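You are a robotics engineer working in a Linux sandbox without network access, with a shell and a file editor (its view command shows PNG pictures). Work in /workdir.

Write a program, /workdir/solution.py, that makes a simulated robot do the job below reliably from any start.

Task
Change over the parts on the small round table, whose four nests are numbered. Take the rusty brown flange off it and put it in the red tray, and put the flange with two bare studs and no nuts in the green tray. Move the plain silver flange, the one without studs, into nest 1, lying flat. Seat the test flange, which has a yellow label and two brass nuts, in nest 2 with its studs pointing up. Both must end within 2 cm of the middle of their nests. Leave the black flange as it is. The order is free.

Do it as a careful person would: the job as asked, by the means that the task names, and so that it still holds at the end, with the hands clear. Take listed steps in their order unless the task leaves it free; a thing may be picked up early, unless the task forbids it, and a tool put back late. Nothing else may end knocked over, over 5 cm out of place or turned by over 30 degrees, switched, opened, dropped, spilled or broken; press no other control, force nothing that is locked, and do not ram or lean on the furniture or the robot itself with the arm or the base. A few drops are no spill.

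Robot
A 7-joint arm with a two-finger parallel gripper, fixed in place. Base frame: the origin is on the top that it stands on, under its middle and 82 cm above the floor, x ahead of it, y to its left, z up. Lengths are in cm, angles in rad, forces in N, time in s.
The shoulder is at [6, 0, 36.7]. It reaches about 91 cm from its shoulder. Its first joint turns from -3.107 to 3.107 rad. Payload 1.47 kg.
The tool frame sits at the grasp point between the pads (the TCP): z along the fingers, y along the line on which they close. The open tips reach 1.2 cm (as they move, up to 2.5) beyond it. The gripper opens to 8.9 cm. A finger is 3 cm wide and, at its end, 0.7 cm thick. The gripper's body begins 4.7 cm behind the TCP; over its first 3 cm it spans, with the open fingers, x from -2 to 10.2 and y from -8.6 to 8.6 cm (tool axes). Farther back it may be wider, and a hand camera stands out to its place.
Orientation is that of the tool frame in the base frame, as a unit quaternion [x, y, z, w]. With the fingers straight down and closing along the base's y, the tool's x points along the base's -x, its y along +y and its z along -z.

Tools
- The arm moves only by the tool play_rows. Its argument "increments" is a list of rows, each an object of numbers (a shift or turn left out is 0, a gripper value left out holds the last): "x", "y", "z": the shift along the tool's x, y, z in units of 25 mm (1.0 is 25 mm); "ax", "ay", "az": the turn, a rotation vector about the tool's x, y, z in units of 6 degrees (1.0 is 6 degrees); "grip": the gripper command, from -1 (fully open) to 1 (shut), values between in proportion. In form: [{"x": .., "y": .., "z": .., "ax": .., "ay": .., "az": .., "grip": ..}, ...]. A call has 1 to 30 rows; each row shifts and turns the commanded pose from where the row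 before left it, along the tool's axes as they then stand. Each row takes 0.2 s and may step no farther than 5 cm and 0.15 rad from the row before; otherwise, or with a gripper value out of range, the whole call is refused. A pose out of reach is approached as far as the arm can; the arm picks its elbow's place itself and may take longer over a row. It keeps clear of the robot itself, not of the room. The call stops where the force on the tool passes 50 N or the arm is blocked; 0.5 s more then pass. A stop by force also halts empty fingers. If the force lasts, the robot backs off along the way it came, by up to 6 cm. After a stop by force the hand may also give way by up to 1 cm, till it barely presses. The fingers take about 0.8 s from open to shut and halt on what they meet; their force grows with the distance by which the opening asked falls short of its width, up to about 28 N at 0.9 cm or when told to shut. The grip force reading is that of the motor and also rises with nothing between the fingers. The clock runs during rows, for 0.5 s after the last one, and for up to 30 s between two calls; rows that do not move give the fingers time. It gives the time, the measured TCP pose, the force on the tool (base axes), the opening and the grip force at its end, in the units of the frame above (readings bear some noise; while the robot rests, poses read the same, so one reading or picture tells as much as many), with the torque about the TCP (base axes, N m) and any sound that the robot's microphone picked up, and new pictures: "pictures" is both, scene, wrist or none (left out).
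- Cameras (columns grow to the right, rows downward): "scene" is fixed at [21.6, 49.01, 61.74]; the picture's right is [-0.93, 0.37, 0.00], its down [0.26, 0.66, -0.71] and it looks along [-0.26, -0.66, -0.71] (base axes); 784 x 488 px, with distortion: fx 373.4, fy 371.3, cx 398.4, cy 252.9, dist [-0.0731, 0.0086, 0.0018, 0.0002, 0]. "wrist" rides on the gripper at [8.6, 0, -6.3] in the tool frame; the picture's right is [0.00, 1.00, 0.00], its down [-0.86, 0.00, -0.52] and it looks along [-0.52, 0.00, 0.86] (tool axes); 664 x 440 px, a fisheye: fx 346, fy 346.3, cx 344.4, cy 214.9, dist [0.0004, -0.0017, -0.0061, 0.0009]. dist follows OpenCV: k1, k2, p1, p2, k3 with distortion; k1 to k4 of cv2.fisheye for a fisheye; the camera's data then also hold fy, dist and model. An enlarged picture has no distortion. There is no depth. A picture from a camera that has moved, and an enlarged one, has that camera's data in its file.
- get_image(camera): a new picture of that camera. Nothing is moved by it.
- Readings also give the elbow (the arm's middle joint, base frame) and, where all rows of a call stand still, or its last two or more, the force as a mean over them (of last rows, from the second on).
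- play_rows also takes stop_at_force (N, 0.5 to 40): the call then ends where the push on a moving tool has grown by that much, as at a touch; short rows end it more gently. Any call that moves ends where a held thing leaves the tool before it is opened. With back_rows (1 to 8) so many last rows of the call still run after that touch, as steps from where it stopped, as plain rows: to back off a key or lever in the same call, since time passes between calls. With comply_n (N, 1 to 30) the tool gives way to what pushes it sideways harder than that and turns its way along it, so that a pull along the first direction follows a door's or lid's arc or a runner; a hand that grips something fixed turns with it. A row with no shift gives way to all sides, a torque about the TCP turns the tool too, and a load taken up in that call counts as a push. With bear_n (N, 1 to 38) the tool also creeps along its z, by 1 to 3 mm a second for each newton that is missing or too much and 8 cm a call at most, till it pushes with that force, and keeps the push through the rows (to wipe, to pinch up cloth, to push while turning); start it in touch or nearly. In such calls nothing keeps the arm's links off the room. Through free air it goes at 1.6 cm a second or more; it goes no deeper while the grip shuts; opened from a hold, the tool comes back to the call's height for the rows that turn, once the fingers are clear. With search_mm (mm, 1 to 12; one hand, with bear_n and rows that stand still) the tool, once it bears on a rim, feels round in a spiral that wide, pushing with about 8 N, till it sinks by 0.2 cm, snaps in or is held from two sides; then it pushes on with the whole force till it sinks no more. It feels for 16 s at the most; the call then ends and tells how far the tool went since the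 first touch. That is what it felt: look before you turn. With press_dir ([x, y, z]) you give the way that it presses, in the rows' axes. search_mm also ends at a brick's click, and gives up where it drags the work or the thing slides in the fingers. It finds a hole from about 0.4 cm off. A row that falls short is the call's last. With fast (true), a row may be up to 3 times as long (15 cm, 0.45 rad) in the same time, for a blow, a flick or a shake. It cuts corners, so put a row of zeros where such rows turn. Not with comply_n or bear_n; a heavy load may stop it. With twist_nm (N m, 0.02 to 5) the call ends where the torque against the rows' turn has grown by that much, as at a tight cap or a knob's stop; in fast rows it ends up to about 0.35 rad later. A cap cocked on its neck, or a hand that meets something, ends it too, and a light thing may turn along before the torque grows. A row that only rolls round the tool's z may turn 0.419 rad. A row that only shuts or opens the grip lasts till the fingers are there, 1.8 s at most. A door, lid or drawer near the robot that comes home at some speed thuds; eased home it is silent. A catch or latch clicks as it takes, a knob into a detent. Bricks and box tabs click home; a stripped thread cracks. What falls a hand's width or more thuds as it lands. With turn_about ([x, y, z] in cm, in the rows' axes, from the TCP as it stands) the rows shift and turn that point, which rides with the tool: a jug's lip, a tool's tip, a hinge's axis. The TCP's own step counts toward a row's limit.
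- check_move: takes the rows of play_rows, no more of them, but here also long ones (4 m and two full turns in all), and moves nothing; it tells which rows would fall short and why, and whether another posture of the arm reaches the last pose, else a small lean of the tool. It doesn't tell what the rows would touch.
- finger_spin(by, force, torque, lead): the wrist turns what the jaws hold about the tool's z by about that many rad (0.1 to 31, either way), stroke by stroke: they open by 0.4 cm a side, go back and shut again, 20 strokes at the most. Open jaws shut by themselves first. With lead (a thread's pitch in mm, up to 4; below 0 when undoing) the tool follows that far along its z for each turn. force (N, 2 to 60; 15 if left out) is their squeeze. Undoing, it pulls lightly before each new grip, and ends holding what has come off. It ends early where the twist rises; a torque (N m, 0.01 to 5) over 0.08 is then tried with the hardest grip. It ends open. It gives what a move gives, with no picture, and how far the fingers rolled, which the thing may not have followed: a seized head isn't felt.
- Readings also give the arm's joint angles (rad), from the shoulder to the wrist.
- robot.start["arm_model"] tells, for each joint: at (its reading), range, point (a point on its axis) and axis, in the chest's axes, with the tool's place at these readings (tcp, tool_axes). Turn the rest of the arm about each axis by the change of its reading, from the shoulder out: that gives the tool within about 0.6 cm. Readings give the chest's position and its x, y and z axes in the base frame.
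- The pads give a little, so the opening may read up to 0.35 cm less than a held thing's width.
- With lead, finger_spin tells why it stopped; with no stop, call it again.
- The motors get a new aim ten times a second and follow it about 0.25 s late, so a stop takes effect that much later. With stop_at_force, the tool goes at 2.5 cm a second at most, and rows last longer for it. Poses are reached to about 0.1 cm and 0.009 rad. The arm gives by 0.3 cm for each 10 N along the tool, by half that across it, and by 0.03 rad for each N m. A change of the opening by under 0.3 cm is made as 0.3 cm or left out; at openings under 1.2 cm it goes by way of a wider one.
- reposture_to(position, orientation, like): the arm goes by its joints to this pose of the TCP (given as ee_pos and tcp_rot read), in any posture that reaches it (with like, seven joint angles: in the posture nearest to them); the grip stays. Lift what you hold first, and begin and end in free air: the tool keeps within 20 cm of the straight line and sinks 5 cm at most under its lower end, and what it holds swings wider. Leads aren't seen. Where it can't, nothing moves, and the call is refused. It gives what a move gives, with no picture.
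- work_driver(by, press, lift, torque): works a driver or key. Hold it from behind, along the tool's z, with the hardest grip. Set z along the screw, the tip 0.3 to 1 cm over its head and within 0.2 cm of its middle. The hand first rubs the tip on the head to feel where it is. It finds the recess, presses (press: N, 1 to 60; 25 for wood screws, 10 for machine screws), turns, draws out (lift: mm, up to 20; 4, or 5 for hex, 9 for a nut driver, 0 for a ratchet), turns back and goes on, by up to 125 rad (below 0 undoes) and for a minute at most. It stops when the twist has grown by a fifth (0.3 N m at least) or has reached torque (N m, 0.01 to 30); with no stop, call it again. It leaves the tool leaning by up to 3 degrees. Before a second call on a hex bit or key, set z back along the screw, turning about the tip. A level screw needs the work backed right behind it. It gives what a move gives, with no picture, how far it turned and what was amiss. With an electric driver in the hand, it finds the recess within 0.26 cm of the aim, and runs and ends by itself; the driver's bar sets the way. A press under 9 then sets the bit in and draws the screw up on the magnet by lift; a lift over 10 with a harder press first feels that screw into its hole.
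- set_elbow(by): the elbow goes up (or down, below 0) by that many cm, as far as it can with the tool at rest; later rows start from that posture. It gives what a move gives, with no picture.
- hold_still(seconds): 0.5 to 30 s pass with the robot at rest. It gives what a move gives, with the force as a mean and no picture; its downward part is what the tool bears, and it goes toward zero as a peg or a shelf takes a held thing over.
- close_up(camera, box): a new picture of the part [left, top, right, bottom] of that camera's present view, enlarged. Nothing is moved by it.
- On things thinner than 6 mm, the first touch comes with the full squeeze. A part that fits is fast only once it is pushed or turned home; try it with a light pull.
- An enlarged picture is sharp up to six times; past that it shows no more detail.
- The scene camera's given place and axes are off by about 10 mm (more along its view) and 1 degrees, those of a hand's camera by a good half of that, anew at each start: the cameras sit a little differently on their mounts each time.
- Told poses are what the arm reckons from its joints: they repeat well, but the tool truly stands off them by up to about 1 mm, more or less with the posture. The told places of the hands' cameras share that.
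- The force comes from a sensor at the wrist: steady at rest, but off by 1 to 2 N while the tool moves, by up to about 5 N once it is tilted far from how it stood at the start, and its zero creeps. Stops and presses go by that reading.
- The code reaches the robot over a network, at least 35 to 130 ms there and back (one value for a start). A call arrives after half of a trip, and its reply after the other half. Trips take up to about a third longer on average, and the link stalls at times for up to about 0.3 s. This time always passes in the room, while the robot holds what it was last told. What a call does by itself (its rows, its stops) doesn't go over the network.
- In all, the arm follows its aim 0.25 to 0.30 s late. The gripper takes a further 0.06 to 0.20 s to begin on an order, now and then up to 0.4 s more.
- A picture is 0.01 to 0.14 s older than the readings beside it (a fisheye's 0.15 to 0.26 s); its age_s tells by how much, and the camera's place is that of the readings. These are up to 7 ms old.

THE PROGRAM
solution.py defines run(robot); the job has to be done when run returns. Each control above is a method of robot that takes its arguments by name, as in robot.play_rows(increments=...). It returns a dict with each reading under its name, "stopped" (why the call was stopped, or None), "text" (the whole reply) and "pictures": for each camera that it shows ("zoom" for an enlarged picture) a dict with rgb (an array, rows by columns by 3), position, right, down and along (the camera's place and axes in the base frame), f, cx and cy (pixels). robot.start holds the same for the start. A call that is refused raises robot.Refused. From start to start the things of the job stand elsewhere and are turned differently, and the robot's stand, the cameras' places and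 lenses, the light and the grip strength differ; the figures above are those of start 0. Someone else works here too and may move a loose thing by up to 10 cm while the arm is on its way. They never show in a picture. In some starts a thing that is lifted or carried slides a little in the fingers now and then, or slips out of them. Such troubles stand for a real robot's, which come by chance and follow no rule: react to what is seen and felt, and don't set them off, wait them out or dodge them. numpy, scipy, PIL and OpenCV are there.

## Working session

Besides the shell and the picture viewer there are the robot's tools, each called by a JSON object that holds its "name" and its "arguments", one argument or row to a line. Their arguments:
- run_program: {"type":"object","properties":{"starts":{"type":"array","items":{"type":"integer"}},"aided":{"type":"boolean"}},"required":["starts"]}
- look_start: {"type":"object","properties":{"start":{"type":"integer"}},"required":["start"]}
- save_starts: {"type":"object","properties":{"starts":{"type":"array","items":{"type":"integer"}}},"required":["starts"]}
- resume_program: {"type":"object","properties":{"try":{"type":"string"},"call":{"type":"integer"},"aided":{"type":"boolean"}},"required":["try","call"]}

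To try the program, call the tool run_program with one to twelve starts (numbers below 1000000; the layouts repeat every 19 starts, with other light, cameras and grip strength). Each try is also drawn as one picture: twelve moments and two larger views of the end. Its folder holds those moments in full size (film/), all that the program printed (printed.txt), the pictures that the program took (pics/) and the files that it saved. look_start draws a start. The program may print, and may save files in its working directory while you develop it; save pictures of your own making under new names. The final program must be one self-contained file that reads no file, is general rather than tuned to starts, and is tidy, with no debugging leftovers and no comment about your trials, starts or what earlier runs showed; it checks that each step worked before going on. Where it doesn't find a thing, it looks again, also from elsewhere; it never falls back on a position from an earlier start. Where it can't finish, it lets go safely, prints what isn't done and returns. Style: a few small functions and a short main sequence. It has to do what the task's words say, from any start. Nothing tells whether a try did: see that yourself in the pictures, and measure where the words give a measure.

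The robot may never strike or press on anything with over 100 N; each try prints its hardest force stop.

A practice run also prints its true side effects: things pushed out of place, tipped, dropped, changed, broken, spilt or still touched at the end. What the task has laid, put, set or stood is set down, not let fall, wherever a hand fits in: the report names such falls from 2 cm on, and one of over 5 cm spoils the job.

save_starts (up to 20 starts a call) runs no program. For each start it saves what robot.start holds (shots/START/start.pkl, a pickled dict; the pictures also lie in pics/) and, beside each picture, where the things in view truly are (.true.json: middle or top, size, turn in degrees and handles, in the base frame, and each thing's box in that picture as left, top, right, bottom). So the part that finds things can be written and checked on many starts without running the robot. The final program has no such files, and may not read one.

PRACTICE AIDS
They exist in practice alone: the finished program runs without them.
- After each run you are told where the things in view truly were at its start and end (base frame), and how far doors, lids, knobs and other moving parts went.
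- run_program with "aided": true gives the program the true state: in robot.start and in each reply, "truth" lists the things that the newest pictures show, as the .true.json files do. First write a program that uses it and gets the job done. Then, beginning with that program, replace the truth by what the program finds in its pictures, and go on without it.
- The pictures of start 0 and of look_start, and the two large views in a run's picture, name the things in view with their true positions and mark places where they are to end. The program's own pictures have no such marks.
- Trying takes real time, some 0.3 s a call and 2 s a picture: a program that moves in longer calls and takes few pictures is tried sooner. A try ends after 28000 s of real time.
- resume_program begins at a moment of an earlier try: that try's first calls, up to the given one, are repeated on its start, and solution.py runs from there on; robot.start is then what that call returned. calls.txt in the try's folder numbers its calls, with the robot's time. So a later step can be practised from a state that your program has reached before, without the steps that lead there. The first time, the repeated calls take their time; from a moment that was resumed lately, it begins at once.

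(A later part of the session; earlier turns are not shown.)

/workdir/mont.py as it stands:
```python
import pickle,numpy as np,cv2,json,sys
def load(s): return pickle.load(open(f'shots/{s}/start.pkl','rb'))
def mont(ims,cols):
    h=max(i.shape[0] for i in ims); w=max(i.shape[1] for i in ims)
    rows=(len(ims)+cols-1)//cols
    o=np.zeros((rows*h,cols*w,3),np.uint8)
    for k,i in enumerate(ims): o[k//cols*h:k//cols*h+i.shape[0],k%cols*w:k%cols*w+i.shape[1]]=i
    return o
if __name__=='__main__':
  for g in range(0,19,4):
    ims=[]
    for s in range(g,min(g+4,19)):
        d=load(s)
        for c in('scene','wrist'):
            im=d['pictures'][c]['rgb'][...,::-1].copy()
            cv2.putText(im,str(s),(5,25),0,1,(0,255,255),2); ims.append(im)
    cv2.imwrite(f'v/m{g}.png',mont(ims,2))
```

```bash
cd /workdir && cat src/d_things.py src/e_scene.py src/f_plan.py
```

```text
def tray_in(view, name, white, near, size, last=None):
    """The pose of a tray, found by its colour, and how fully it shows."""
    length, width, height = TRAYS[name]
    r, g, b = np.moveaxis((cv2.GaussianBlur(view.rgb, None, 1) + 6.0) / white, -1, 0)
    mask = r > 1.6 * np.maximum(g, b) if name == "red tray" else g > 1.25 * np.maximum(r, b)
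    view = View({**view.picture, "rgb": cv2.GaussianBlur(255 * mask.astype("u1"), None, 1.5)}, view.mount)
    bench, walls = grid(size, size, 1) + [*near[:2], height / 2], rectangle(length - 0.3, width - 0.3, 0.5)
    middle = bench.reshape(-1, 3)[cv2.blur(view.sample(bench), (21, 21), borderType=cv2.BORDER_CONSTANT).argmax()]

    def edges(eye):
        return silhouette(walls, height, eye)

    def score(pose):
        return view.support(edges, pose, 2.5) * view.sample(apply(pose, grid(length, width, 1))).mean() / 255

    rims = matches(view, walls, [*middle[:2], height], 20, np.radians(np.arange(0, 180, 4)), 5)
    starts = [raised(rim, -height) for rim in rims] + ([] if last is None else [last])
    best = max((refine([view], edges, start, [2, 2, 1e-3, 1e-4, 1e-4, 0.1], (8, 6, 4, 3, 2)) for start in starts), key=score)
    return best, score(best)


def flange_near(views, start):
    """The pose of a flange that lies about at start, maybe aslant, and the share of its edges that show."""
    def score(pose):
        return np.mean([view.support(flange_edges, pose, 1.5) for view in views])

    leans = [(0, 0, 0), (0.1, 0, 0), (-0.1, 0, 0), (0, 0.07, 0), (0, -0.07, 0)]
    best = max((refine(views, flange_edges, start @ frame(rotvec=lean), [1, 1, 0.15, 0.1, 0.1, 0.1]) for lean in leans), key=score)
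    return best, score(best)


def name_of(view, flange, white):
    """Tells the flanges apart by their yellow, their rust, their studs and their darkness; None if in doubt."""
    def tints(points):
        return np.log((view.sample(apply(flange, points[None, :, 0] + THICK * UP))[0] + 8.0) / (white + 8)).T

    r, g, b = tints(np.vstack([circle(2.9, step=0.1), *[circle(0.9, stud, 0.1) for stud in STUDS]]))
    studs = view.support(stud_edges, flange, 2) - 0.5 * view.support(hole_edges, flange)
    darkness = np.median(tints(circle(1.3))[1]) - np.median(g)
    view.features = np.mean((g - b > 0.25) & (g - b > r - g)), np.percentile(r - g, 75), studs, darkness  # DEV
    if np.mean((g - b > 0.25) & (g - b > r - g)) > 0.07:
        return "test flange"
    if np.percentile(r - g, 75) > 0.125:
        return "rusty flange"
    if darkness > 0.5:
        return "black flange"
    if studs > 0.25:
        return "bare-studded flange"
    return "plain flange" if studs < -0.1 and darkness < 0.2 else None


def held_flange(view, tool, hold):
    """The pose of the flange between the fingers, where it may have slid or swung round the line of the grip."""
    pads, best = tool @ frame((0, 0, TIP - THICK / 2)), (None, 0)
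    for swing, turn in itertools.product((0, 0.2, -0.2, 0.45, -0.45, 0.8, -0.8, 1.3, -1.3), (0, 0.2, -0.2)):
        start = pads @ frame(rotvec=(0, swing, 0)) @ inv(pads) @ tool @ hold @ flat(yaw=turn)
        pose = refine([view], flange_edges, start, [0.7, 0.3, 0.3, 0.05, 0.15, 0.15], (12, 8, 6, 4, 3, 2, 1.5, 1.5))
        best = max(best, (pose, view.support(flange_edges, pose, 2)), key=lambda fit: fit[1])
        if best[1] > 0.55:
            break
    return best


class Scene:
    """What has been seen so far: the table's pose and colour, and the poses of trays and flanges by name."""

    def __init__(self):
        self.table, self.white, self.things, self.failed_grasps = None, None, {}, []

    def floor_at(self, pose):
        """The height of what a flange would lie on at this place."""
        def within(base, x, y, length, width):
            return (abs((inv(base) @ pose)[:2, 3] - [x, y]) < [length / 2, width / 2]).all()

        floors = [0, TABLE_Z * (norm((pose - self.table)[:2, 3]) < TABLE_R), BASE_PLATE[4] * within(flat(), *BASE_PLATE[:4])]
        floors += [TABLE_Z + box[4] for box in EQUIPMENT if within(self.table, *box[:4])]
        floors += [TRAY_FLOOR for name in TRAYS if name in self.things and within(self.things[name], 0, 0, *TRAYS[name][:2])]
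        return max(floors)

    def obstacles(self, above=-1, without=None):
        """Points on the tops of all that the hand must keep clear of."""
        parts = [slab(*BASE_PLATE), circle(3, POLE, 1)[:, 0], circle(7, SHOULDER, 1.5)[:, 0]]
        if self.table is not None:
            disc = [circle(radius, step=1)[:, 0] for radius in (TABLE_R, 16, 13, 10, 7)]
            fixed = [*disc, RINGS[:, 0], BLOCKS[:, 0] + BLOCK_HEIGHT * UP, SENSOR, *[slab(*box, 2.5) for box in EQUIPMENT]]
            parts.append(apply(self.table, np.vstack(fixed)))
        for name, pose in self.things.items():
            if name in TRAYS:
                length, width, height = TRAYS[name]
                parts.append(apply(pose, rectangle(length - 0.8, width - 0.8, 0.8)[:, 0] + height * UP))
            elif name != without:
                parts.append(apply(pose, np.vstack([FLANGE + THICK * UP, *[STUD_TOPS[::2]] * (name in STUDDED)])[:, 0]))
        points = np.vstack(parts)
        return points[points[:, 2] > above]

    def note_flanges(self, view, near, size):
        """Notes the flanges that show within a square round near, and gives their names."""
        starts = [raised(top, -THICK) for floor in (0, TABLE_Z - 1.5, TABLE_Z, BASE_PLATE[4])
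                  for top in matches(view, FLANGE, [*near[:2], floor + 0.2 + THICK], size, np.radians(np.arange(0, 180, 5)), 6)
                  if abs(self.floor_at(top) - floor) < 1]
        fits = [flange_near([view], start) for start in starts if view.support(flange_edges, start, 3) > 0.4]
        found = {}
        for pose, score in sorted(fits, key=lambda fit: -fit[1]):
            name = name_of(view, pose, self.white)
            if name and score > 0.48 and all(apart(pose, other) > 2 for other in found.values()):
                found.setdefault(name, pose)
        self.things = {name: pose for name, pose in self.things.items()
                       if name in TRAYS or all(apart(pose, new) > 0.6 for new in found.values())} | found
        return list(found)

    def note(self, name, view, near, size):
        """Notes where the named thing shows in this view, and tells how well it does, from 0 to 1."""
        if name not in TRAYS:
            return float(name in self.note_flanges(view, near, size))
        pose, score = tray_in(view, name, self.white, near, size)
        if score < 0.08:
            return 0
        self.things[name] = pose
        return score


# ---------------------------------------------------------------- planning

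def reachable(poses):
    back = SHOULDER - poses[..., :3, 3] + TOOL_LENGTH * poses[..., :3, 2]
    axial = (back * poses[..., :3, 2]).sum(-1)
    span = np.hypot(axial, np.sqrt((back ** 2).sum(-1) - axial ** 2) - WRIST_OFFSET)
    return (span < UPPER_ARM + FOREARM - 0.6) & (abs(wrap(heading(poses) - bearing(poses))) < 2.4)


def clearance(poses, points, boxes=HAND):
    """For each pose, about how far the boxes stay from the points; a gap below counts threefold."""
    places = poses[:, :2, 3]
    points = points[((points[:, :2] > places.min(0) - 22) & (points[:, :2] < places.max(0) + 22)).all(1)]
    x, y, z = np.moveaxis(apply(inv(poses).astype("f4"), points.astype("f4")), -1, 0)
    return np.min([np.maximum.reduce([x0 - x, x - x1, y0 - y, y - y1, 3 * (z - z1)]).min(-1, initial=9)
                   for x0, x1, y0, y1, z1 in boxes.astype("f4")], 0)


def awkwardness(poses, points):
    """A cost for each pose of the hand: infinite out of reach, high near obstacles, low with the wrist straight."""
    cost, ok = np.full(len(poses), np.inf), reachable(poses)
    if ok.any():
        gap, twist = clearance(poses[ok], points), wrap(heading(poses[ok]) - bearing(poses[ok]))
        cost[ok] = 10 * np.maximum(0.6 - gap, 0) ** 2 + 5 * (gap < 0.1) + 0.1 * twist ** 2
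    return cost


def viewpoint(scene, target, distance, side):
    """A tool pose that has the target in the middle of the hand camera's picture, or None."""
    poses = np.array([flat(*target, bearing(frame(target))) @ frame(rotvec=(0, -tilt, 0)) @ flat(yaw=side) @ DOWN
                      @ frame(distance * np.array([0.42, 0, -0.91]) - CAMERA) for tilt in np.radians([0, -10, -20, *range(5, 80, 5)])])
    free = reachable(poses) & (clearance(poses, scene.obstacles()) > 2) & (norm((poses[:, :3, 3] - SHOULDER)[:, :2], axis=1) > 17)
    return poses[free.argmax()] if free.any() else None


def grasps(flange, floor):
    """Tool poses that take the flange across its round middle, with a cost for each."""
    options = []
    leans = [(0, shift) for shift in (0, -0.5, 0.5, -1, 1)] + [(tilt, 0) for tilt in np.radians([-8, 8, -16, 16, 22, 28, 34, 40, 46])]
    for turn, (tilt, shift), rise in itertools.product(np.radians([0, -9, 9, -18, 18, -26, 26]), leans, (0.05, BLOCK_HEIGHT + 0.08)):
        sides = apply(flange @ flat(yaw=turn), [[0, -BODY_R, THICK], [0, BODY_R, THICK]])
        edge = min(PAD, 0.1 / np.sin(abs(tilt))) if tilt else PAD
        z = max(floor + rise, sides[:, 2].min() - 1.2) + edge * np.sin(abs(tilt))
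        overlap = sides[:, 2].min() - z
        cost = 0.5 * abs(turn) + 3 * abs(tilt) + 0.5 * (tilt != 0) + 0.3 * shift ** 2 + 30 * max(0.45 - overlap, 0) ** 2
        options += [(flat(*flange[:2, 3], z, heading(flange) + turn + flip) @ frame(rotvec=(0, -tilt, 0)) @ DOWN
                     @ frame((np.sign(tilt) * (PAD - edge) + shift, 0, -TIP)), cost) for flip in (0, np.pi)]
    return map(np.array, zip(*options))


def spots(scene, name):
    """Poses in which the named flange can be let go at its goal, with a cost for each."""
    goal = JOBS[name]
    if goal in NESTS:
        poses = np.array([scene.table @ nest(NESTS[goal]) @ flat(z=z, yaw=yaw) for z in (0, 0.55) for yaw in (0, np.pi)])
        gap = clearance(poses @ DOWN, scene.obstacles(TABLE_Z + BLOCK_HEIGHT + 0.05, name), FOOTPRINT - [0, 0, 0, 0, -1])
        cost, free = np.array([0, 0, 1, 1]), gap > -0.2
    else:
        length, width, _ = TRAYS[goal]
        poses = np.array([scene.things[goal] @ flat(x, y, TRAY_FLOOR, yaw) for yaw in np.arange(12) * np.pi / 6
                          for x, y, _ in slab(0, 0, length - 10, width - 10, 0, 2.3)])
        gap = clearance(poses @ DOWN, scene.obstacles(0.5, name), FOOTPRINT)
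        cost, free = 0.1 * np.maximum(4.5 - gap, 0) ** 2, gap > 1
    if not free.any():
        raise Trouble(f"no room in {goal}")
    return poses[free], cost[free]


def placing(scene, name, hold, options):
    """The best tool pose for setting the flange down on one of the options, and its cost."""
    poses = options[0] @ inv(hold)
    cost = options[1] + awkwardness(poses, scene.obstacles(options[0][0, 2, 3] + 0.1, name))
    return poses[cost.argmin()], cost.min()


def picking(scene, name):
    """The grasp that suits both the flange's place and its goal."""
    flange, options = scene.things[name], spots(scene, name)
    floor = scene.floor_at(flange)
    poses, cost = grasps(flange, floor)
    cost += awkwardness(poses, scene.obstacles(floor + 0.1, name))
    for failed in scene.failed_grasps:
        cost += 2 * (abs(poses - failed)[:, :3] < [0.08, 0.08, 0.08, 0.3]).all((1, 2))
    best, least = None, np.inf
    for i in np.argsort(cost)[:60]:
        if cost[i] < least:
            total = cost[i] + placing(scene, name, inv(poses[i]) @ level(flange), options)[1]
            best, least = (poses[i], total) if total < least else (best, least)
    print(f"   grasp cost {least:.1f}", None if best is None else np.round([*best[:3, 3], np.degrees(wrap(heading(best) - bearing(best))), np.degrees(np.arcsin(best[2, 0]))], 1))  # DEV
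    if best is None:
        raise Trouble(f"{name} or {JOBS[name]} is out of reach")
    return best


def way_out(scene, name, tool):
    """The tool pose just above this one from which hand and flange can go straight up, clear of overhangs."""
    flange, shifts = scene.things[name], np.array([flat(*shift) for shift in slab(0, 0, 16, 16, 0.8, 1)])
    points = scene.obstacles(flange[2, 3] + 1.6, name)
    gap = np.min([clearance(shifts @ level(flange) @ DOWN, points, FOOTPRINT),
                  *[clearance(raised(shifts @ tool, height), points) for height in (0, 3, 6)]], 0)
    cost = norm(shifts[:, :2, 3], axis=1) + 8 * np.maximum(0.8 - gap, 0) + 99 * ~reachable(shifts @ tool)
    return shifts[cost.argmin()] @ tool


def line(start, goal, step):
    turn = Rotation.from_matrix(start[:3, :3].T @ goal[:3, :3]).as_rotvec()
    count = int(max(apart(start, goal) / step, norm(turn) / 0.13)) + 1
    return [frame((goal - start)[:3, 3] * part) @ start @ frame(rotvec=turn * part) for part in np.linspace(0, 1, count + 1)[1:]]


def arc(start, goal):
    """A way round the robot."""
    def polar(pose):
        local = inv(flat(*SHOULDER, bearing(pose))) @ pose @ DOWN
        return np.r_[bearing(pose), local[:3, 3], Rotation.from_matrix(local[:3, :3]).as_rotvec()]

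    a, b = polar(start), polar(goal)
    swing = abs(b[0] - a[0])
    count = int(max((swing * max(a[1], b[1]) + norm((b - a)[1:4])) / 4.5, (swing + norm((b - a)[4:])) / 0.14)) + 1
    return [flat(*SHOULDER, q[0]) @ frame(q[1:4], q[4:]) @ DOWN for q in np.linspace(a, b, count + 1)[1:]]


def route(start, goal, points, hold=None):
    """A way up, across and down, as low as the hand and the flange in it can safely go."""
    options = []
    for height in np.arange(12, 48, 1.5):
        ends = [raised(pose, max(height - pose[2, 3], 0)) for pose in (start, goal)]
        across = np.array([ends[0], *arc(*ends)])
        sunk = raised(across, -2)
        gap = clearance(sunk, points)
        if hold is not None:
            gap = np.minimum(gap, clearance(sunk @ hold @ DOWN, points, FOOTPRINT))
        options.append((np.maximum(1.5 - gap, 0).sum() + 0.01 * height, line(start, ends[0], 4) + [*across[1:]] + line(ends[1], goal, 4)))
        if gap.min() > 1.5:
            break
    return min(options, key=lambda option: option[0])[1]
```

```bash
cd /workdir && cat src/g_arm.py src/h_job.py src/z_debug.py lib.py
```

```text
# ---------------------------------------------------------------- moving

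class Arm:
    """The robot; hold is the pose of the gripped flange in the tool frame, or None."""

    def __init__(self, robot):
        self.robot, self.state, self.mount, self.hold, self.lost_at = robot, robot.start, np.eye(4), None, None

    @property
    def pose(self):
        return frame(self.state["ee_pos"], Rotation.from_quat(self.state["tcp_rot"]).as_rotvec())

    def gripping(self):
        return abs(self.state["opening"] - 2 * BODY_R) < 0.5

    def play(self, poses, **options):
        rows = []
        for a, b in itertools.pairwise([self.pose, *poses, *[poses[-1]] * 3]):
            step = inv(a) @ b
            turn = Rotation.from_matrix(step[:3, :3]).as_rotvec(degrees=True) / 6
            rows.append(dict(zip(("x", "y", "z", "ax", "ay", "az"), map(float, [*step[:3, 3] / 2.5, *turn]))))
        for first in range(0, len(rows), 30):
            self.state = self.robot.play_rows(increments=rows[first:first + 30], **options)
            if self.hold is not None and ("left the tool" in (self.state["stopped"] or "") or not self.gripping()):
                self.hold, self.lost_at = None, self.pose
                raise Trouble("the flange slipped out")
            if self.state["stopped"] or "out of reach" in self.state["text"]:
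                break

    def follow(self, poses):
        self.play(poses)
        if self.state["stopped"] or apart(self.pose, poses[-1]) > 0.7:
            raise Trouble(self.state["stopped"] or "the arm fell short")

    def feel(self, goal, step=2.0, force=4):
        """Goes straight towards goal till it touches something, and tells how far short it stopped."""
        self.play(line(self.pose, goal, step), stop_at_force=force)
        return apart(self.pose, goal)

    def grip(self, opening):
        self.state = self.robot.play_rows(increments=[{"grip": float(np.clip(1 - opening / 4.45, -1, 1))}])

    def release(self):
        self.hold = None
        self.grip(OPEN)
        self.feel(self.pose @ frame((0, 0, -5)), force=10)

    def unwind(self):
        """Goes up and into the posture in which the whole arm stands in one upright plane."""
        self.play(line(self.pose, raised(self.pose, max(36 - self.pose[2, 3], 0)), 3))
        turn = float(bearing(self.pose))
        goal = flat(*SHOULDER[:2], 40, turn) @ flat(40) @ DOWN
        self.state = self.robot.reposture_to(position=goal[:3, 3].tolist(), like=[turn, -0.27, 0, 2.11, 0, 1.3, 0],
                                             orientation=Rotation.from_matrix(goal[:3, :3]).as_quat().tolist())

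    def look(self):
        return View(self.robot.get_image(camera="wrist")["pictures"]["wrist"], self.mount)


# ---------------------------------------------------------------- the job

def travel(arm, scene, goal, without=None):
    arm.follow(route(arm.pose, goal, scene.obstacles(without=without), arm.hold))


def look_at(arm, scene, target, distance, side=0):
    """A picture of the target from above, turned to one side; None where the hand can't go there."""
    pose = viewpoint(scene, target, distance, side)
    if pose is not None:
        travel(arm, scene, pose)
        return arm.look()


def sweep(near):
    """Places that between them show all the bench within reach, the nearest first."""
    places = [(flat(*SHOULDER[:2], 0, turn) @ flat(radius))[:3, 3] for radius in (38, 68) for turn in np.radians(range(-90, 91, 45))]
    return sorted(places, key=lambda place: norm(place - near))


def find_table(arm, scene):
    """Finds the table, calibrates the hand camera on it, reads its numbers and notes what else shows."""
    glimpses = [table_in(View(picture), (30, 0), 170) for picture in arm.robot.start["pictures"].values()]
    guess = max(glimpses, key=lambda fit: fit[1])[0][:3, 3]
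    for place in [guess, *sweep(guess)]:
        view = look_at(arm, scene, place, 38)
        table, score = table_in(view, place, 70) if view else (None, 0)
        if score < 0.35:
            continue
        views = [view, *filter(None, (look_at(arm, scene, table[:3, 3], 27, side) for side in (-1.3, 1.3)))]
        poses, scores = zip(*[table_in(view, table[:3, 3], 10) for view in views])
        if len(views) == 3 and min(scores) > 0.35:
            break
    else:
        raise Trouble("the round table is nowhere to be seen")
    arm.mount, table = calibrate(views, poses)
    views = [View(view.picture, arm.mount) for view in views]
    scene.table = max((table @ flat(yaw=k * np.pi / 2) for k in range(4)), key=lambda pose: legibility(views, pose))
    scene.white = np.median(views[0].sample(apply(table, grid(26, 26, 0.5))), (0, 1))
    for view, name in itertools.product(views[::-1], (*TRAYS, "test flange")):
        scene.note(name, view, table[:3, 3], 110)


def find(arm, scene, name):
    """Looks for a tray or flange where it was last seen, then all round, and measures it from above."""
    close, last = 42 if name in TRAYS else 22, scene.things.get(name, scene.table)[:3, 3]
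    looks = [(last, close, 0), (last, close + 8, 1), (last, close + 8, -1)] * (name in scene.things)
    for target, distance, side in looks + [(place, 45, 0) for place in sweep(last)]:
        for _ in range(3):
            view = look_at(arm, scene, target, distance, side)
            score = scene.note(name, view, target, 1.6 * distance) if view else 0
            if not score:
                break
            seen = scene.things[name][:3, 3]
            if score > 0.4 and distance < close + 10 and norm(seen - target) < close / 6:
                return view
            target, distance = seen, close
    raise Trouble(f"the {name} is nowhere to be seen")


def inspect_goal(arm, scene, goal):
    if goal in TRAYS:
        find(arm, scene, goal)
        return
    middle = (scene.table @ nest(NESTS[goal]))[:3, 3]
    view = look_at(arm, scene, middle, 26)
    if view:
        scene.note_flanges(view, middle, 30)


def pick(arm, scene, name):
    """Takes the flange, after a last look at it from just above, and lifts it clear."""
    grasp, expected = picking(scene, name), scene.things[name]
    arm.grip(OPEN)
    travel(arm, scene, grasp @ frame((0, 0, -6)))
    blocked = arm.feel(grasp @ frame((0, 0, -1.3))) > 0.3
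    flange, score = flange_near([arm.look()], expected)
    if score < 0.35 or apart(flange, expected) > 0.6 or abs(wrap(heading(flange) - heading(expected))) > 0.08:
        raise Trouble(f"the {name} is no longer where it was")
    if blocked or arm.feel(flat(*(flange - expected)[:2, 3]) @ grasp, 0.25) > 0.25:
        scene.failed_grasps.append(grasp)
        raise Trouble("the hand touched something on its way down")
    arm.grip(SQUEEZE)
    if not arm.gripping():
        scene.failed_grasps.append(grasp)
        raise Trouble(f"the fingers missed the {name}")
    arm.hold, clear = inv(arm.pose) @ flange, way_out(scene, name, arm.pose)
    arm.follow([raised(arm.pose, 0.8), *line(raised(arm.pose, 0.8), clear, 1.5), raised(clear, 1)])


def check_hold(arm):
    """Measures how the flange sits in the fingers now, and gives the picture."""
    view = arm.look()
    flange, score = held_flange(view, arm.pose, arm.hold)
    if score < 0.35:
        raise Trouble("the flange can't be made out in the fingers")
    arm.hold = inv(arm.pose) @ flange
    return view


def place(arm, scene, name):
    """Carries the held flange to its goal and sets it down by feel, looking again as it gets near."""
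    def target(options):
        return placing(scene, name, inv(arm.pose) @ level(arm.pose @ arm.hold), options)[0]

    goal = JOBS[name]
    for _ in range(3):
        check_hold(arm)
        options = spots(scene, name)
        travel(arm, scene, raised(target(options), TRAYS[goal][2] + 2 if goal in TRAYS else 4), name)
        view = check_hold(arm)
        if goal in NESTS or apart(tray_in(view, goal, scene.white, arm.pose[:3, 3], 50, scene.things[goal])[0], scene.things[goal]) < 2:
            break
        find(arm, scene, goal)
    above = raised(target(options), 1.2)
    if arm.feel(above) > 0.5:
        raise Trouble(f"something is in the way at {goal}")
    view = check_hold(arm)
    if goal in NESTS:
        scene.table = refine([view], table_edges, scene.table, [0.1, 0.1, 1e-3, 1e-4, 1e-4, 0.01])
    nearest = min(spots(scene, name)[0], key=lambda spot: abs(spot - raised(level(arm.pose @ arm.hold), -1.2)).sum())
    down = target((nearest[None], np.zeros(1)))
    arm.feel(raised(down, 1), 0.5)
    arm.feel(raised(down, -0.9), 0.12, 3)
    scene.things[name] = level(arm.pose @ arm.hold)
    arm.release()


def is_done(arm, scene, name):
    """Looks whether the flange lies on the floor of its tray, or flat between the blocks of its nest."""
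    goal, views = JOBS[name], [find(arm, scene, name)]
    if goal in TRAYS:
        x, y, z = (inv(scene.things[goal]) @ scene.things[name])[:3, 3]
        return bool(abs(x) < TRAYS[goal][0] / 2 - 3 and abs(y) < TRAYS[goal][1] / 2 - 3 and z < 1.5)
    views += filter(None, [look_at(arm, scene, scene.things[name][:3, 3], 20, 1.4)])
    table = refine(views, table_edges, scene.table, [0.1, 0.1, 1e-3, 1e-4, 1e-4, 0.01])
    seat = inv(table @ nest(NESTS[goal])) @ flange_near(views, scene.things[name])[0]
    print("   seat", np.round([*seat[:3, 3], np.degrees(np.arcsin(seat[1, 0])), np.degrees(np.arccos(seat[2, 2]))], 2))  # DEV
    return bool(norm(seat[:2, 3]) < 0.6 and abs(seat[1, 0]) < 0.13 and seat[2, 3] < 0.25 and seat[2, 2] > np.cos(0.045))


def transfer(arm, scene, name):
    """Moves one flange to its goal; if that fails with the flange in hand, puts it back."""
    inspect_goal(arm, scene, JOBS[name])
    find(arm, scene, name)
    try:
        pick(arm, scene, name)
        origin = arm.pose
        try:
            place(arm, scene, name)
        except Trouble:
            if arm.hold is not None:
                travel(arm, scene, origin, name)
            raise
    except Trouble:
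        if arm.lost_at is not None:
            scene.things[name], arm.lost_at = flat(*arm.lost_at[:2, 3], scene.floor_at(arm.lost_at)), None
        raise


def let_go(arm):
    """Sets down whatever is still held, opens the hand and takes it up out of the way."""
    if arm.hold is not None:
        with contextlib.suppress(Trouble):
            arm.feel(raised(arm.pose, 0.5 - arm.pose[2, 3]), 0.5, 3)
    arm.release()
    arm.unwind()


def attempt(step, arm, *arguments):
    """Runs a step and gives its result; after any trouble it lets go and gives False."""
    try:
        return step(arm, *arguments) is not False
    except (Trouble, arm.robot.Refused) as trouble:
        print(f"Trouble: {trouble}")
        let_go(arm)
        return False


def run(robot):
    arm, scene, undone = Arm(robot), Scene(), list(JOBS)
    arm.unwind()
    if attempt(find_table, arm, scene):
        for _ in range(2):
            for name in undone:
                any(attempt(transfer, arm, scene, name) and attempt(is_done, arm, scene, name) for _ in range(4))
            undone = [name for name in JOBS if not attempt(is_done, arm, scene, name)]
            if not undone:
                break
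    arm.unwind()
    print("\n".join(f"Not done: the {name} is not in {JOBS[name]}." for name in undone) or "All four flanges are in place.")


# ---- development logging (not part of the final program)
import pickle, sys, io, builtins, traceback
_LOG, _TXT, _ARM = [], [], []
_print = builtins.print
def print(*a):
    line = f"{_ARM[0].state['time'] if _ARM else 0:5.0f} " + " ".join(map(str, a))
    _TXT.append(line)
    if not line[6:].startswith(" "): _print(line[:170])
def _wrap(name, show=None):
    f = globals()[name]
    def g(*a, **k):
        _TXT.append(f"{_ARM[0].state['time'] if _ARM else 0:5.0f} > {name} {[x for x in a if isinstance(x, str)]}")
        r = f(*a, **k)
        if show: print("   ", name, show(r, a))
        return r
    globals()[name] = g
def _p(p): return np.round([*p[:3, 3], np.degrees(heading(p)), np.degrees(np.arccos(np.clip(abs(p[2, 2]), 0, 1)))], 2).tolist()
_wrap("find", lambda r, a: _p(a[1].things[a[2]])); _wrap("pick"); _wrap("place"); _wrap("let_go")
_wrap("is_done", lambda r, a: r)
_wrap("check_hold", lambda r, a: (_p(a[0].hold), a[0].state["opening"], a[0].state["force"]))
_wrap("find_table", lambda r, a: (_p(a[1].table), a[0].mount[:3, 3].round(2), {k: _p(v) for k, v in a[1].things.items()}))
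_init, _play, _feel = Arm.__init__, Arm.play, Arm.feel
def _i(self, robot): _init(self, robot); _ARM.append(self)
def _look(self):
    r = self.robot.get_image(camera="wrist"); fr = sys._getframe(1); names = []
    while fr and len(names) < 6: names.append(fr.f_code.co_name); fr = fr.f_back
    pic = dict(r["pictures"]["wrist"]); v = View(dict(pic), self.mount)
    pic["rgb"] = cv2.imencode(".png", pic["rgb"])[1]
    tag = "<".join(n for n in names if n not in ("g", "<genexpr>", "attempt", "look_at", "run", "_run"))
    _LOG.append(dict(tag=tag, pic=pic, truth=r.get("truth"), pose=self.pose, mount=self.mount, hold=self.hold, time=self.state["time"]))
    _TXT.append(f"{self.state['time']:5.0f}   pic {len(_LOG) - 1} {tag} {_p(self.pose)} elbow {self.state['elbow']} J {np.round(self.state['joint angles'], 1).tolist()}")
    return v
def _pl(self, poses, **o):
    try: _play(self, poses, **o)
    finally:
        s = self.state
        if (s["stopped"] and "as much as was asked" not in s["stopped"]) or "reach" in s["text"]:
            print("!", s["stopped"], [l for l in s["text"].split("\n") if "reach" in l], s["ee_pos"], s["force"], s["joint angles"])
def _f(self, goal, *a, **k):
    r = _feel(self, goal, *a, **k)
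    if r > 0.12: print("    felt short", round(r, 2), self.state["ee_pos"], self.state["force"])
    return r
Arm.__init__, Arm.look, Arm.play, Arm.feel = _i, _look, _pl, _f
_run = run
def run(robot):
    try: _run(robot)
    except Exception: print(traceback.format_exc()[-600:]); _print(traceback.format_exc()[-900:])
    finally:
        pickle.dump(_LOG, open("log.pkl", "wb")); open("log.txt", "w").write("\n".join(_TXT))
import pickle,glob,json,time,os
for f in sorted(glob.glob('/workdir/src/[a-y]_*.py')): exec(compile(open(f).read(),f,'exec'))
from mont import mont,load
np.set_printoptions(precision=2,suppress=True,linewidth=160)
NAMES={'rusty flange':'rusty flange','zinc-plated flange':'plain flange','bare studded flange':'bare-studded flange','studded test flange':'test flange','blackened flange':'black flange'}
def tr(truth):
    o={}
    for t in truth or []:
        n=t['name']
        if n in NAMES: o[NAMES[n]]=flat(*t['centre'][:2],t['centre'][2]-t['size'][2]/2,np.radians(t['yaw']));o['tilt '+NAMES[n]]=t['tilt']
        if n=='round table nest one': o['table']=flat(*t['top'],np.radians(t['yaw']))@inv(nest(1))
        if n=='red scrap tray': o['red tray']=flat(*(t.get('top') or t['centre'])[:2],0,np.radians(t['yaw']))
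        if n=='green tray': o['green tray']=flat(*(t.get('top') or t['centre'])[:2],0,np.radians(t['yaw']))
    return o
def draw(view,segs,im=None,k=1,col=(0,255,0)):
    if im is None: im=cv2.resize(view.rgb,None,fx=k,fy=k,interpolation=cv2.INTER_CUBIC)
    for p in view.project(segs[:,0]):
        x,y=np.round((p+.5)*k-.5).astype(int)
        if 0<=x<im.shape[1] and 0<=y<im.shape[0]: im[y:y+1+(k>1),x:x+1+(k>1)]=col
    return im
def W(f,im): cv2.imwrite('/workdir/v/'+f+'.png',im[...,::-1] if im.ndim==3 else im)
def dpose(a,b,sym=np.pi):
    return np.r_[a[:3,3]-b[:3,3],np.degrees((heading(a)-heading(b)+sym/2)%sym-sym/2)]
def getlog(run):
    log=pickle.load(open(f'/workdir/runs/{run}/log.pkl','rb'))
    for l in log: l['pic']['rgb']=cv2.imdecode(l['pic']['rgb'],1)
    return log
def show(run,idx,cols=3,k=1,f='a'):
    log=getlog(run);ims=[]
    for i in idx:
        im=log[i]['pic']['rgb'].copy();cv2.putText(im,f"{i} {log[i]['tag'][:40]} t={log[i]['time']:.0f}",(5,18),0,.55,(255,255,0),2)
        ims.append(cv2.resize(im,None,fx=k,fy=k,interpolation=cv2.INTER_AREA))
    W(f,mont(ims,cols))
```

```bash
cd /workdir && ls runs runs/007_start0 runs/007_start0/film; head -150 runs/007_start0/log.txt | cut -c1-210
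```

```text
runs:
003_start0
004_start0
005_start35
006_start0
006_start10
006_start3
006_start7
007_start0
007_start7

runs/007_start0:
calls.txt
film
film.png
log.pkl
log.txt
pics
printed.txt
solution.py

runs/007_start0/film:
00_0s.png
01_45s.png
02_78s.png
03_134s.png
04_193s.png
05_278s.png
06_407s.png
07_569s.png
08_757s.png
09_939s.png
10_1103s.png
11_1272s.png
    5 > find_table []
    9   pic 0 find_table [49.23, -5.65, 34.71, -7.57, 0.0] elbow [7.49, -0.7, 66.41] J [0.0, -0.1, -0.2, 2.1, -0.0, 1.1, 0.0]
   13   pic 1 find_table [41.44, -4.74, 25.08, -77.82, 0.23] elbow [3.11, 0.1, 66.29] J [-0.1, -0.3, -0.0, 2.6, -0.0, 0.9, 1.2]
   18   pic 2 find_table [41.65, 0.44, 25.05, 71.13, 0.34] elbow [3.1, -2.3, 66.18] J [0.3, -0.3, -0.3, 2.6, -0.1, 0.9, -1.2]
   18     find_table ([41.53, -2.49, 6.8, -179.7, 0.0], array([-0.03, -0.05, -0.29]), {'green tray': [20.42, 23.48, -0.0, 91.67, 0.0], 'red tray': [5.72, -34.38, 0.0, 103.81, 0.0], 'black flange': [54.35, -2.41
   18 > find ['red tray']
   32   pic 3 find<inspect_goal<transfer [5.61, -43.28, 32.14, -90.49, 0.11] elbow [2.11, -1.89, 66.09] J [-0.7, -0.2, -0.9, 2.2, -0.2, 1.1, 0.1]
   32     find [6.05, -34.17, 0.0, 103.87, 0.0]
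   32 > find ['rusty flange']
   37   pic 4 find<transfer [31.47, -2.78, 20.67, -6.07, 0.16] elbow [-5.82, -1.39, 64.0] J [0.0, -0.6, -0.2, 2.9, -0.1, 0.8, 0.1]
   37     find [30.84, -2.6, 7.02, 54.46, 4.39]
   37 > pick ['rusty flange']
   37    grasp cost 0.2 [30.8 -2.6  8.7 60.4  0. ]
   45   pic 5 pick<transfer [30.87, -2.64, 10.09, 54.77, 0.26] elbow [7.99, -1.9, 66.31] J [0.3, -0.1, -0.5, 3.0, -0.2, 0.2, -0.9]
   51 > place ['rusty flange']
   51 > check_hold []
   51   pic 6 check_hold<place<transfer [30.87, -2.65, 10.49, 54.26, 0.26] elbow [7.21, -2.2, 66.38] J [0.3, -0.1, -0.5, 3.0, -0.2, 0.3, -0.9]
   51     check_hold ([-0.02, 0.11, 1.54, -0.04, 4.23], 7.12, [0.1, 0.3, -2.1])
   56 > check_hold []
   56   pic 7 check_hold<place<transfer [7.62, -34.96, 12.97, -75.94, 0.49] elbow [8.09, -6.2, 65.71] J [-0.5, 0.1, -1.0, 2.7, 0.2, 0.4, -0.3]
   56     check_hold ([0.06, -0.07, 1.86, -0.16, 2.83], 7.12, [-0.1, 0.0, -2.0])
   56 > find ['red tray']
   60   pic 8 find<place<transfer [5.98, -43.3, 31.86, -90.0, 0.36] elbow [0.91, -2.19, 65.99] J [-0.5, -0.2, -1.0, 2.2, -0.2, 1.1, 0.2]
   62   pic 9 find<place<transfer [5.99, -43.3, 31.89, -90.0, 0.36] elbow [1.1, -2.3, 66.0] J [-0.5, -0.2, -1.0, 2.2, -0.2, 1.1, 0.2]
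   64   pic 10 find<place<transfer [6.0, -43.16, 31.97, -90.0, 0.41] elbow [0.5, -1.89, 65.89] J [-0.5, -0.2, -1.0, 2.2, -0.2, 1.1, 0.2]
   67   pic 11 find<place<transfer [16.4, -40.94, 39.09, -32.88, 0.26] elbow [-1.2, -2.11, 65.49] J [-0.3, -0.3, -0.9, 2.1, -0.3, 1.3, -0.5]
   69   pic 12 find<place<transfer [13.87, -39.24, 32.03, -32.41, 0.23] elbow [-2.99, -1.0, 65.11] J [-0.4, -0.4, -0.9, 2.3, -0.3, 1.1, -0.5]
   69     find [6.25, -34.36, 0.0, 103.9, 0.0]
   69 > check_hold []
   69   pic 13 check_hold<place<transfer [13.87, -39.24, 32.03, -32.41, 0.23] elbow [-2.99, -1.0, 65.11] J [-0.4, -0.4, -0.9, 2.3, -0.3, 1.1, -0.5]
   69     check_hold ([0.07, -0.03, 1.84, -0.32, 2.77], 7.12, [0.2, 0.1, -2.0])
   73 > check_hold []
   73   pic 14 check_hold<place<transfer [7.58, -34.99, 13.24, -76.1, 0.47] elbow [8.51, -6.1, 65.69] J [-0.4, 0.1, -1.1, 2.7, 0.1, 0.4, -0.3]
   73     check_hold ([0.03, -0.06, 1.87, -0.26, 2.6], 7.12, [0.1, 0.3, -1.7])
   78 > check_hold []
   78   pic 15 check_hold<place<transfer [7.63, -35.21, 3.51, -76.6, 0.47] elbow [15.69, -15.41, 60.28] J [-0.9, 0.5, -0.5, 2.6, 1.0, 0.3, -0.9]
   78     check_hold ([-0.0, -0.08, 1.93, -0.25, 2.59], 7.12, [0.0, 0.3, -2.0])
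   82     felt short 1.03 [7.6, -35.19, 2.46] [0.0, 0.1, -2.1]
   87 > is_done ['rusty flange']
   87 > find ['rusty flange']
   89   pic 16 find<is_done [7.7, -35.72, 14.2, -87.25, 0.36] elbow [7.7, -5.6, 65.9] J [-0.3, 0.0, -1.2, 2.7, 0.1, 0.5, -0.1]
   89     find [7.74, -35.18, 0.2, 104.66, 2.24]
   89     is_done True
   89 > find ['green tray']
   96   pic 17 find<inspect_goal<transfer [24.93, 31.15, 32.14, 58.57, 0.26] elbow [3.2, -4.19, 66.0] J [1.0, -0.3, 0.0, 2.4, 0.0, 1.1, -0.0]
   96     find [21.0, 23.4, 0.0, 92.67, 0.0]
   96 > find ['bare-studded flange']
  101   pic 18 find<transfer [45.48, -11.45, 20.76, -15.87, 0.34] elbow [10.7, -1.6, 66.0] J [0.3, -0.0, -0.6, 2.4, -0.0, 0.7, -0.0]
  101     find [44.68, -11.29, 7.0, 116.12, 2.29]
  101 > pick ['bare-studded flange']
  101    grasp cost 0.2 [ 44.9 -11.7   8.7 -47.1   0. ]
  108   pic 19 pick<transfer [44.92, -11.68, 10.06, -64.11, 0.36] elbow [19.79, 1.21, 63.1] J [0.3, 0.3, -0.5, 2.5, 0.4, 0.4, 0.5]
  114 > place ['bare-studded flange']
  114 > check_hold []
  114   pic 20 check_hold<place<transfer [44.81, -11.62, 10.53, -63.6, 0.23] elbow [19.31, 1.31, 63.3] J [0.3, 0.3, -0.5, 2.5, 0.4, 0.4, 0.6]
  114     check_hold ([-0.57, -0.09, 1.66, -179.89, 2.42], 7.12, [0.1, 0.0, -2.7])
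  120 > check_hold []
  120   pic 21 check_hold<place<transfer [21.07, 25.1, 8.17, 92.51, 0.26] elbow [10.42, 6.99, 65.29] J [1.0, 0.1, 0.0, 2.9, -0.0, 0.2, -0.6]
  120     check_hold ([-0.64, 0.1, 2.11, 179.62, 0.63], 7.08, [0.3, 0.0, -2.6])
  123 > check_hold []
  123   pic 22 check_hold<place<transfer [20.89, 25.2, 3.72, 92.51, 0.26] elbow [13.2, 12.5, 62.8] J [1.1, 0.3, -0.0, 2.8, 0.0, -0.0, -0.6]
  123     check_hold ([-0.7, 0.05, 2.16, 179.19, 0.44], 7.08, [0.1, 0.0, -2.4])
  127     felt short 1.0 [20.79, 25.28, 2.66] [0.2, -0.1, -2.6]
  131 > is_done ['bare-studded flange']
  131 > find ['bare-studded flange']
  134   pic 23 find<is_done [21.26, 25.12, 14.13, 58.67, 0.23] elbow [5.92, 0.18, 66.51] J [1.0, -0.2, 0.0, 2.9, 0.0, 0.4, -0.0]
  134     find [20.83, 24.72, 0.19, 92.96, 2.8]
  134     is_done True
  138   pic 24 inspect_goal<transfer [31.01, -2.88, 24.12, -6.42, 0.26] elbow [-9.0, -4.49, 62.0] J [0.2, -0.7, -0.3, 2.9, -0.3, 1.0, 0.2]
  138 > find ['plain flange']
  141   pic 25 find<transfer [42.14, 10.48, 20.73, 16.44, 0.47] elbow [8.09, -0.31, 66.4] J [0.5, -0.1, -0.2, 2.5, -0.0, 0.7, 0.0]
  141     find [41.49, 10.27, 6.8, 0.07, 0.6]
  141 > pick ['plain flange']
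  141    grasp cost 0.2 [ 41.5  10.3   8.7 -16.1   0. ]
  148   pic 26 pick<transfer [41.49, 10.25, 10.05, 0.23, 0.36] elbow [15.91, 4.1, 64.5] J [0.5, 0.2, -0.2, 2.6, 0.1, 0.3, 0.2]
  154 > place ['plain flange']
  154 > check_hold []
  154   pic 27 check_hold<place<transfer [41.46, 10.32, 10.52, -0.34, 0.26] elbow [15.49, 4.0, 64.57] J [0.5, 0.2, -0.2, 2.6, 0.1, 0.4, 0.2]
  154     check_hold ([-0.02, 0.03, 1.9, -0.79, 0.71], 7.08, [0.1, 0.0, -2.1])
  157 ! stopped in row 13: the held thing left the tool; the commanded pose is now the measured one [] [29.42, -2.28, 12.59] [0.0, -0.4, -0.1] [0.152, -0.321, -0.349, 3.067, -0.269, 0.393, 1.58]
  157 Trouble: the flange slipped out
  157 > let_go []
  169   pic 28 inspect_goal<transfer [31.02, -2.89, 24.19, -6.54, 0.41] elbow [-8.49, 1.5, 62.6] J [-0.1, -0.7, -0.0, 2.9, -0.0, 1.0, 0.0]
  169 > find ['plain flange']
  172   pic 29 find<transfer [30.94, -1.46, 20.66, -3.78, 0.36] elbow [-6.69, 0.91, 63.59] J [-0.1, -0.6, 0.0, 3.0, 0.0, 0.8, 0.0]
  172     find [30.28, -1.52, 6.93, 106.76, 3.25]
  172 > pick ['plain flange']
  172    grasp cost 0.4 [ 30.3  -1.5   8.7 -69.7   0. ]
  180   pic 30 pick<transfer [30.29, -1.44, 10.06, -72.91, 0.11] elbow [7.6, 1.2, 66.4] J [-0.3, -0.1, 0.3, 3.0, 0.2, 0.2, 1.1]
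  185 > place ['plain flange']
  185 > check_hold []
  185   pic 31 check_hold<place<transfer [30.29, -1.26, 10.56, -73.42, 0.16] elbow [6.7, 1.5, 66.41] J [-0.3, -0.2, 0.3, 3.0, 0.2, 0.3, 1.1]
  185     check_hold ([-0.05, -0.04, 1.66, -179.21, 5.26], 7.12, [0.1, 0.0, -2.0])
  187 > check_hold []
  187   pic 32 check_hold<place<transfer [28.65, -2.66, 12.44, -88.87, 0.16] elbow [1.61, 3.2, 66.03] J [-0.3, -0.3, 0.3, 3.1, 0.3, 0.4, 1.3]
  187     check_hold ([-0.0, -0.1, 1.57, -179.98, 5.88], 7.12, [0.1, 0.0, -1.8])
  190 > check_hold []
  190   pic 33 check_hold<place<transfer [28.63, -2.55, 9.6, -89.84, 0.32] elbow [7.3, 1.39, 66.4] J [-0.4, -0.1, 0.3, 3.1, 0.3, 0.2, 1.3]
  190     check_hold ([-0.02, -0.09, 1.61, -179.15, 5.48], 7.12, [-0.1, 0.0, -1.9])
  194     felt short 1.27 [28.69, -2.5, 8.78] [-0.2, 0.0, -1.8]
  198 > is_done ['plain flange']
  198 > find ['plain flange']
  202   pic 34 find<is_done [29.5, -2.54, 20.86, -6.07, 0.23] elbow [-8.52, 1.08, 62.7] J [-0.1, -0.7, -0.0, 3.0, -0.0, 0.8, 0.0]
  202     find [28.77, -2.61, 6.83, 91.48, 0.36]
  206   pic 35 is_done [28.71, -2.78, 18.78, 73.58, 0.23] elbow [-8.31, -3.8, 62.49] J [0.1, -0.7, -0.3, 3.0, -0.3, 0.8, -1.2]
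  206    seat [ 0.06  0.04 -0.01 -1.27  0.12]
  206     is_done True
  211   pic 36 inspect_goal<transfer [43.73, -16.1, 24.31, -22.85, 0.51] elbow [8.2, -1.81, 66.29] J [-0.1, -0.1, -0.3, 2.4, -0.0, 0.8, 0.0]
  211 > find ['test flange']
  214   pic 37 find<transfer [54.41, 0.0, 34.5, -0.23, 0.36] elbow [12.49, 0.11, 65.81] J [0.1, 0.0, -0.1, 1.9, 0.0, 1.2, 0.0]
  219   pic 38 find<transfer [40.17, -34.18, 34.65, -44.92, 0.11] elbow [10.7, -4.09, 65.8] J [-0.3, 0.0, -0.5, 1.9, 0.0, 1.2, -0.0]
  226   pic 39 find<transfer [40.2, 34.17, 34.56, 44.77, 0.34] elbow [10.61, 4.19, 65.8] J [0.5, 0.0, 0.3, 1.9, -0.0, 1.2, 0.0]
  233   pic 40 find<transfer [75.07, 0.11, 35.94, 0.07, 14.95] elbow [26.28, 0.21, 58.49] J [0.0, 0.6, -0.0, 1.2, 0.0, 1.1, -0.0]
  238   pic 41 find<transfer [52.62, -46.52, 36.14, -44.71, 20.02] elbow [18.9, -9.21, 61.9] J [-0.5, 0.4, -0.3, 1.6, 0.2, 0.9, -0.1]
  245   pic 42 find<transfer [6.02, -48.18, 34.57, -90.16, 0.34] elbow [6.7, -6.2, 65.8] J [-0.9, 0.0, -0.7, 1.9, 0.0, 1.2, -0.0]
  257   pic 43 find<transfer [54.71, 48.78, 35.79, 45.06, 14.68] elbow [22.19, 12.51, 58.29] J [0.6, 0.6, 0.3, 1.2, -0.2, 1.1, 0.1]
  264   pic 44 find<transfer [6.05, 48.32, 34.54, 90.0, 0.11] elbow [6.81, 6.29, 65.81] J [0.9, 0.0, 0.7, 1.9, -0.0, 1.2, 0.0]
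  269   pic 45 find<transfer [-6.22, 32.35, 13.89, 110.36, 0.36] elbow [3.9, 4.61, 66.0] J [1.1, -0.0, 0.9, 2.7, 0.0, 0.4, -0.0]
  269     find [-5.97, 31.51, 0.04, 90.47, 1.69]
  269 > pick ['test flange']
  269    grasp cost 0.5 [ -6.   31.5   1.9 -29.3   0. ]
  276   pic 46 pick<transfer [-5.99, 31.5, 3.22, 81.56, 0.23] elbow [6.29, 17.21, 61.0] J [1.5, 0.4, 0.3, 2.6, -0.9, 0.2, 1.2]
  282 > place ['test flange']
  282 > check_hold []
  282   pic 47 check_hold<place<transfer [-5.98, 31.38, 3.76, 81.56, 0.11] elbow [6.47, 16.7, 61.41] J [1.4, 0.4, 0.3, 2.6, -0.9, 0.2, 1.2]
  282     check_hold ([-0.07, 0.08, 2.03, -6.59, 1.44], 7.2, [-0.1, -0.2, -2.8])
  285 ! stopped in row 17: the held thing left the tool; the commanded pose is now the measured one [] [35.79, 21.04, 12.61] [-0.1, 0.0, -0.4] [0.297, 0.093, 0.307, 2.635, -0.063, 0.415, 0.101]
  285 Trouble: the flange slipped out
  285 > let_go []
  298   pic 48 inspect_goal<transfer [43.82, -16.13, 24.31, -22.96, 0.26] elbow [8.19, -2.3, 66.3] J [0.1, -0.1, -0.5, 2.4, -0.1, 0.8, 0.0]
  298 > find ['test flange']
  302   pic 49 find<transfer [36.4, 21.38, 13.64, 34.91, 0.32] elbow [12.09, 4.21, 65.52] J [0.6, 0.1, 0.1, 2.6, -0.0, 0.5, 0.0]
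  306   pic 50 find<transfer [35.61, 25.01, 21.0, 92.51, 0.57] elbow [7.9, 1.89, 66.32] J [0.6, -0.1, 0.1, 2.5, 0.0, 0.7, -0.9]
  311   pic 51 find<transfer [39.51, 19.52, 21.02, -21.9, 0.47] elbow [8.3, 1.7, 66.3] J [0.4, -0.1, 0.1, 2.5, 0.0, 0.7, 0.9]
  315   pic 52 find<transfer [40.13, 34.16, 34.7, 44.92, 0.11] elbow [10.39, 4.18, 65.8] J [0.6, 0.0, 0.2, 2.0, -0.0, 1.2, 0.0]
  321   pic 53 find<transfer [54.31, -0.01, 34.59, 0.0, 0.34] elbow [12.3, 0.11, 65.79] J [0.1, 0.0, -0.1, 1.9, 0.0, 1.2, -0.0]
  327   pic 54 find<transfer [54.69, 48.77, 36.21, 44.95, 15.2] elbow [21.49, 12.91, 58.59] J [0.6, 0.6, 0.2, 1.3, -0.1, 1.1, 0.1]
  334   pic 55 find<transfer [6.03, 48.18, 34.59, 89.92, 0.36] elbow [6.61, 6.21, 65.81] J [1.0, 0.0, 0.6, 1.9, -0.0, 1.2, 0.0]
  344   pic 56 find<transfer [75.09, 0.2, 35.91, -0.13, 14.95] elbow [26.3, 1.0, 58.5] J [0.1, 0.6, -0.1, 1.2, 0.1, 1.1, -0.0]
  350   pic 57 find<transfer [40.32, -34.27, 34.61, -44.92, 0.26] elbow [10.9, -4.2, 65.8] J [-0.3, 0.0, -0.5, 1.9, 0.0, 1.2, -0.0]
  362   pic 58 find<transfer [5.61, 68.87, 35.92, 90.17, 14.95] elbow [10.59, 20.4, 57.9] J [1.2, 0.6, 0.5, 1.2, -0.4, 1.1, 0.2]
  377   pic 59 find<transfer [6.03, -48.32, 34.61, -90.0, 0.41] elbow [6.82, -6.19, 65.8] J [-0.8, 0.0, -0.8, 2.0, 0.0, 1.2, -0.0]
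  383   pic 60 find<transfer [52.62, -46.53, 35.92, -45.23, 19.56] elbow [19.7, -8.69, 61.69] J [-0.4, 0.4, -0.4, 1.6, 0.2, 0.9, -0.1]
  389   pic 61 find<transfer [6.09, -69.19, 36.22, -89.91, 15.37] elbow [11.59, -20.6, 57.52] J [-1.2, 0.7, -0.6, 1.2, 0.4, 1.1, -0.2]
  389 Trouble: the test flange is nowhere to be seen
  389 > let_go []
  403   pic 62 inspect_goal<transfer [43.73, -15.98, 24.32, -23.18, 0.41] elbow [9.2, -0.12, 66.3] J [-0.9, -0.1, 0.5, 2.4, 0.1, 0.8, -0.0]
  403 > find ['test flange']
  407   pic 63 find<transfer [36.13, 21.42, 13.78, 35.64, 0.16] elbow [13.61, 1.52, 65.4] J [-0.4, 0.1, 1.0, 2.6, -0.2, 0.5, 0.2]
  411   pic 64 find<transfer [35.63, 25.04, 20.96, 92.59, 0.16] elbow [5.59, 4.8, 66.1] J [-0.3, -0.2, 1.0, 2.5, 0.2, 0.7, -1.1]
```

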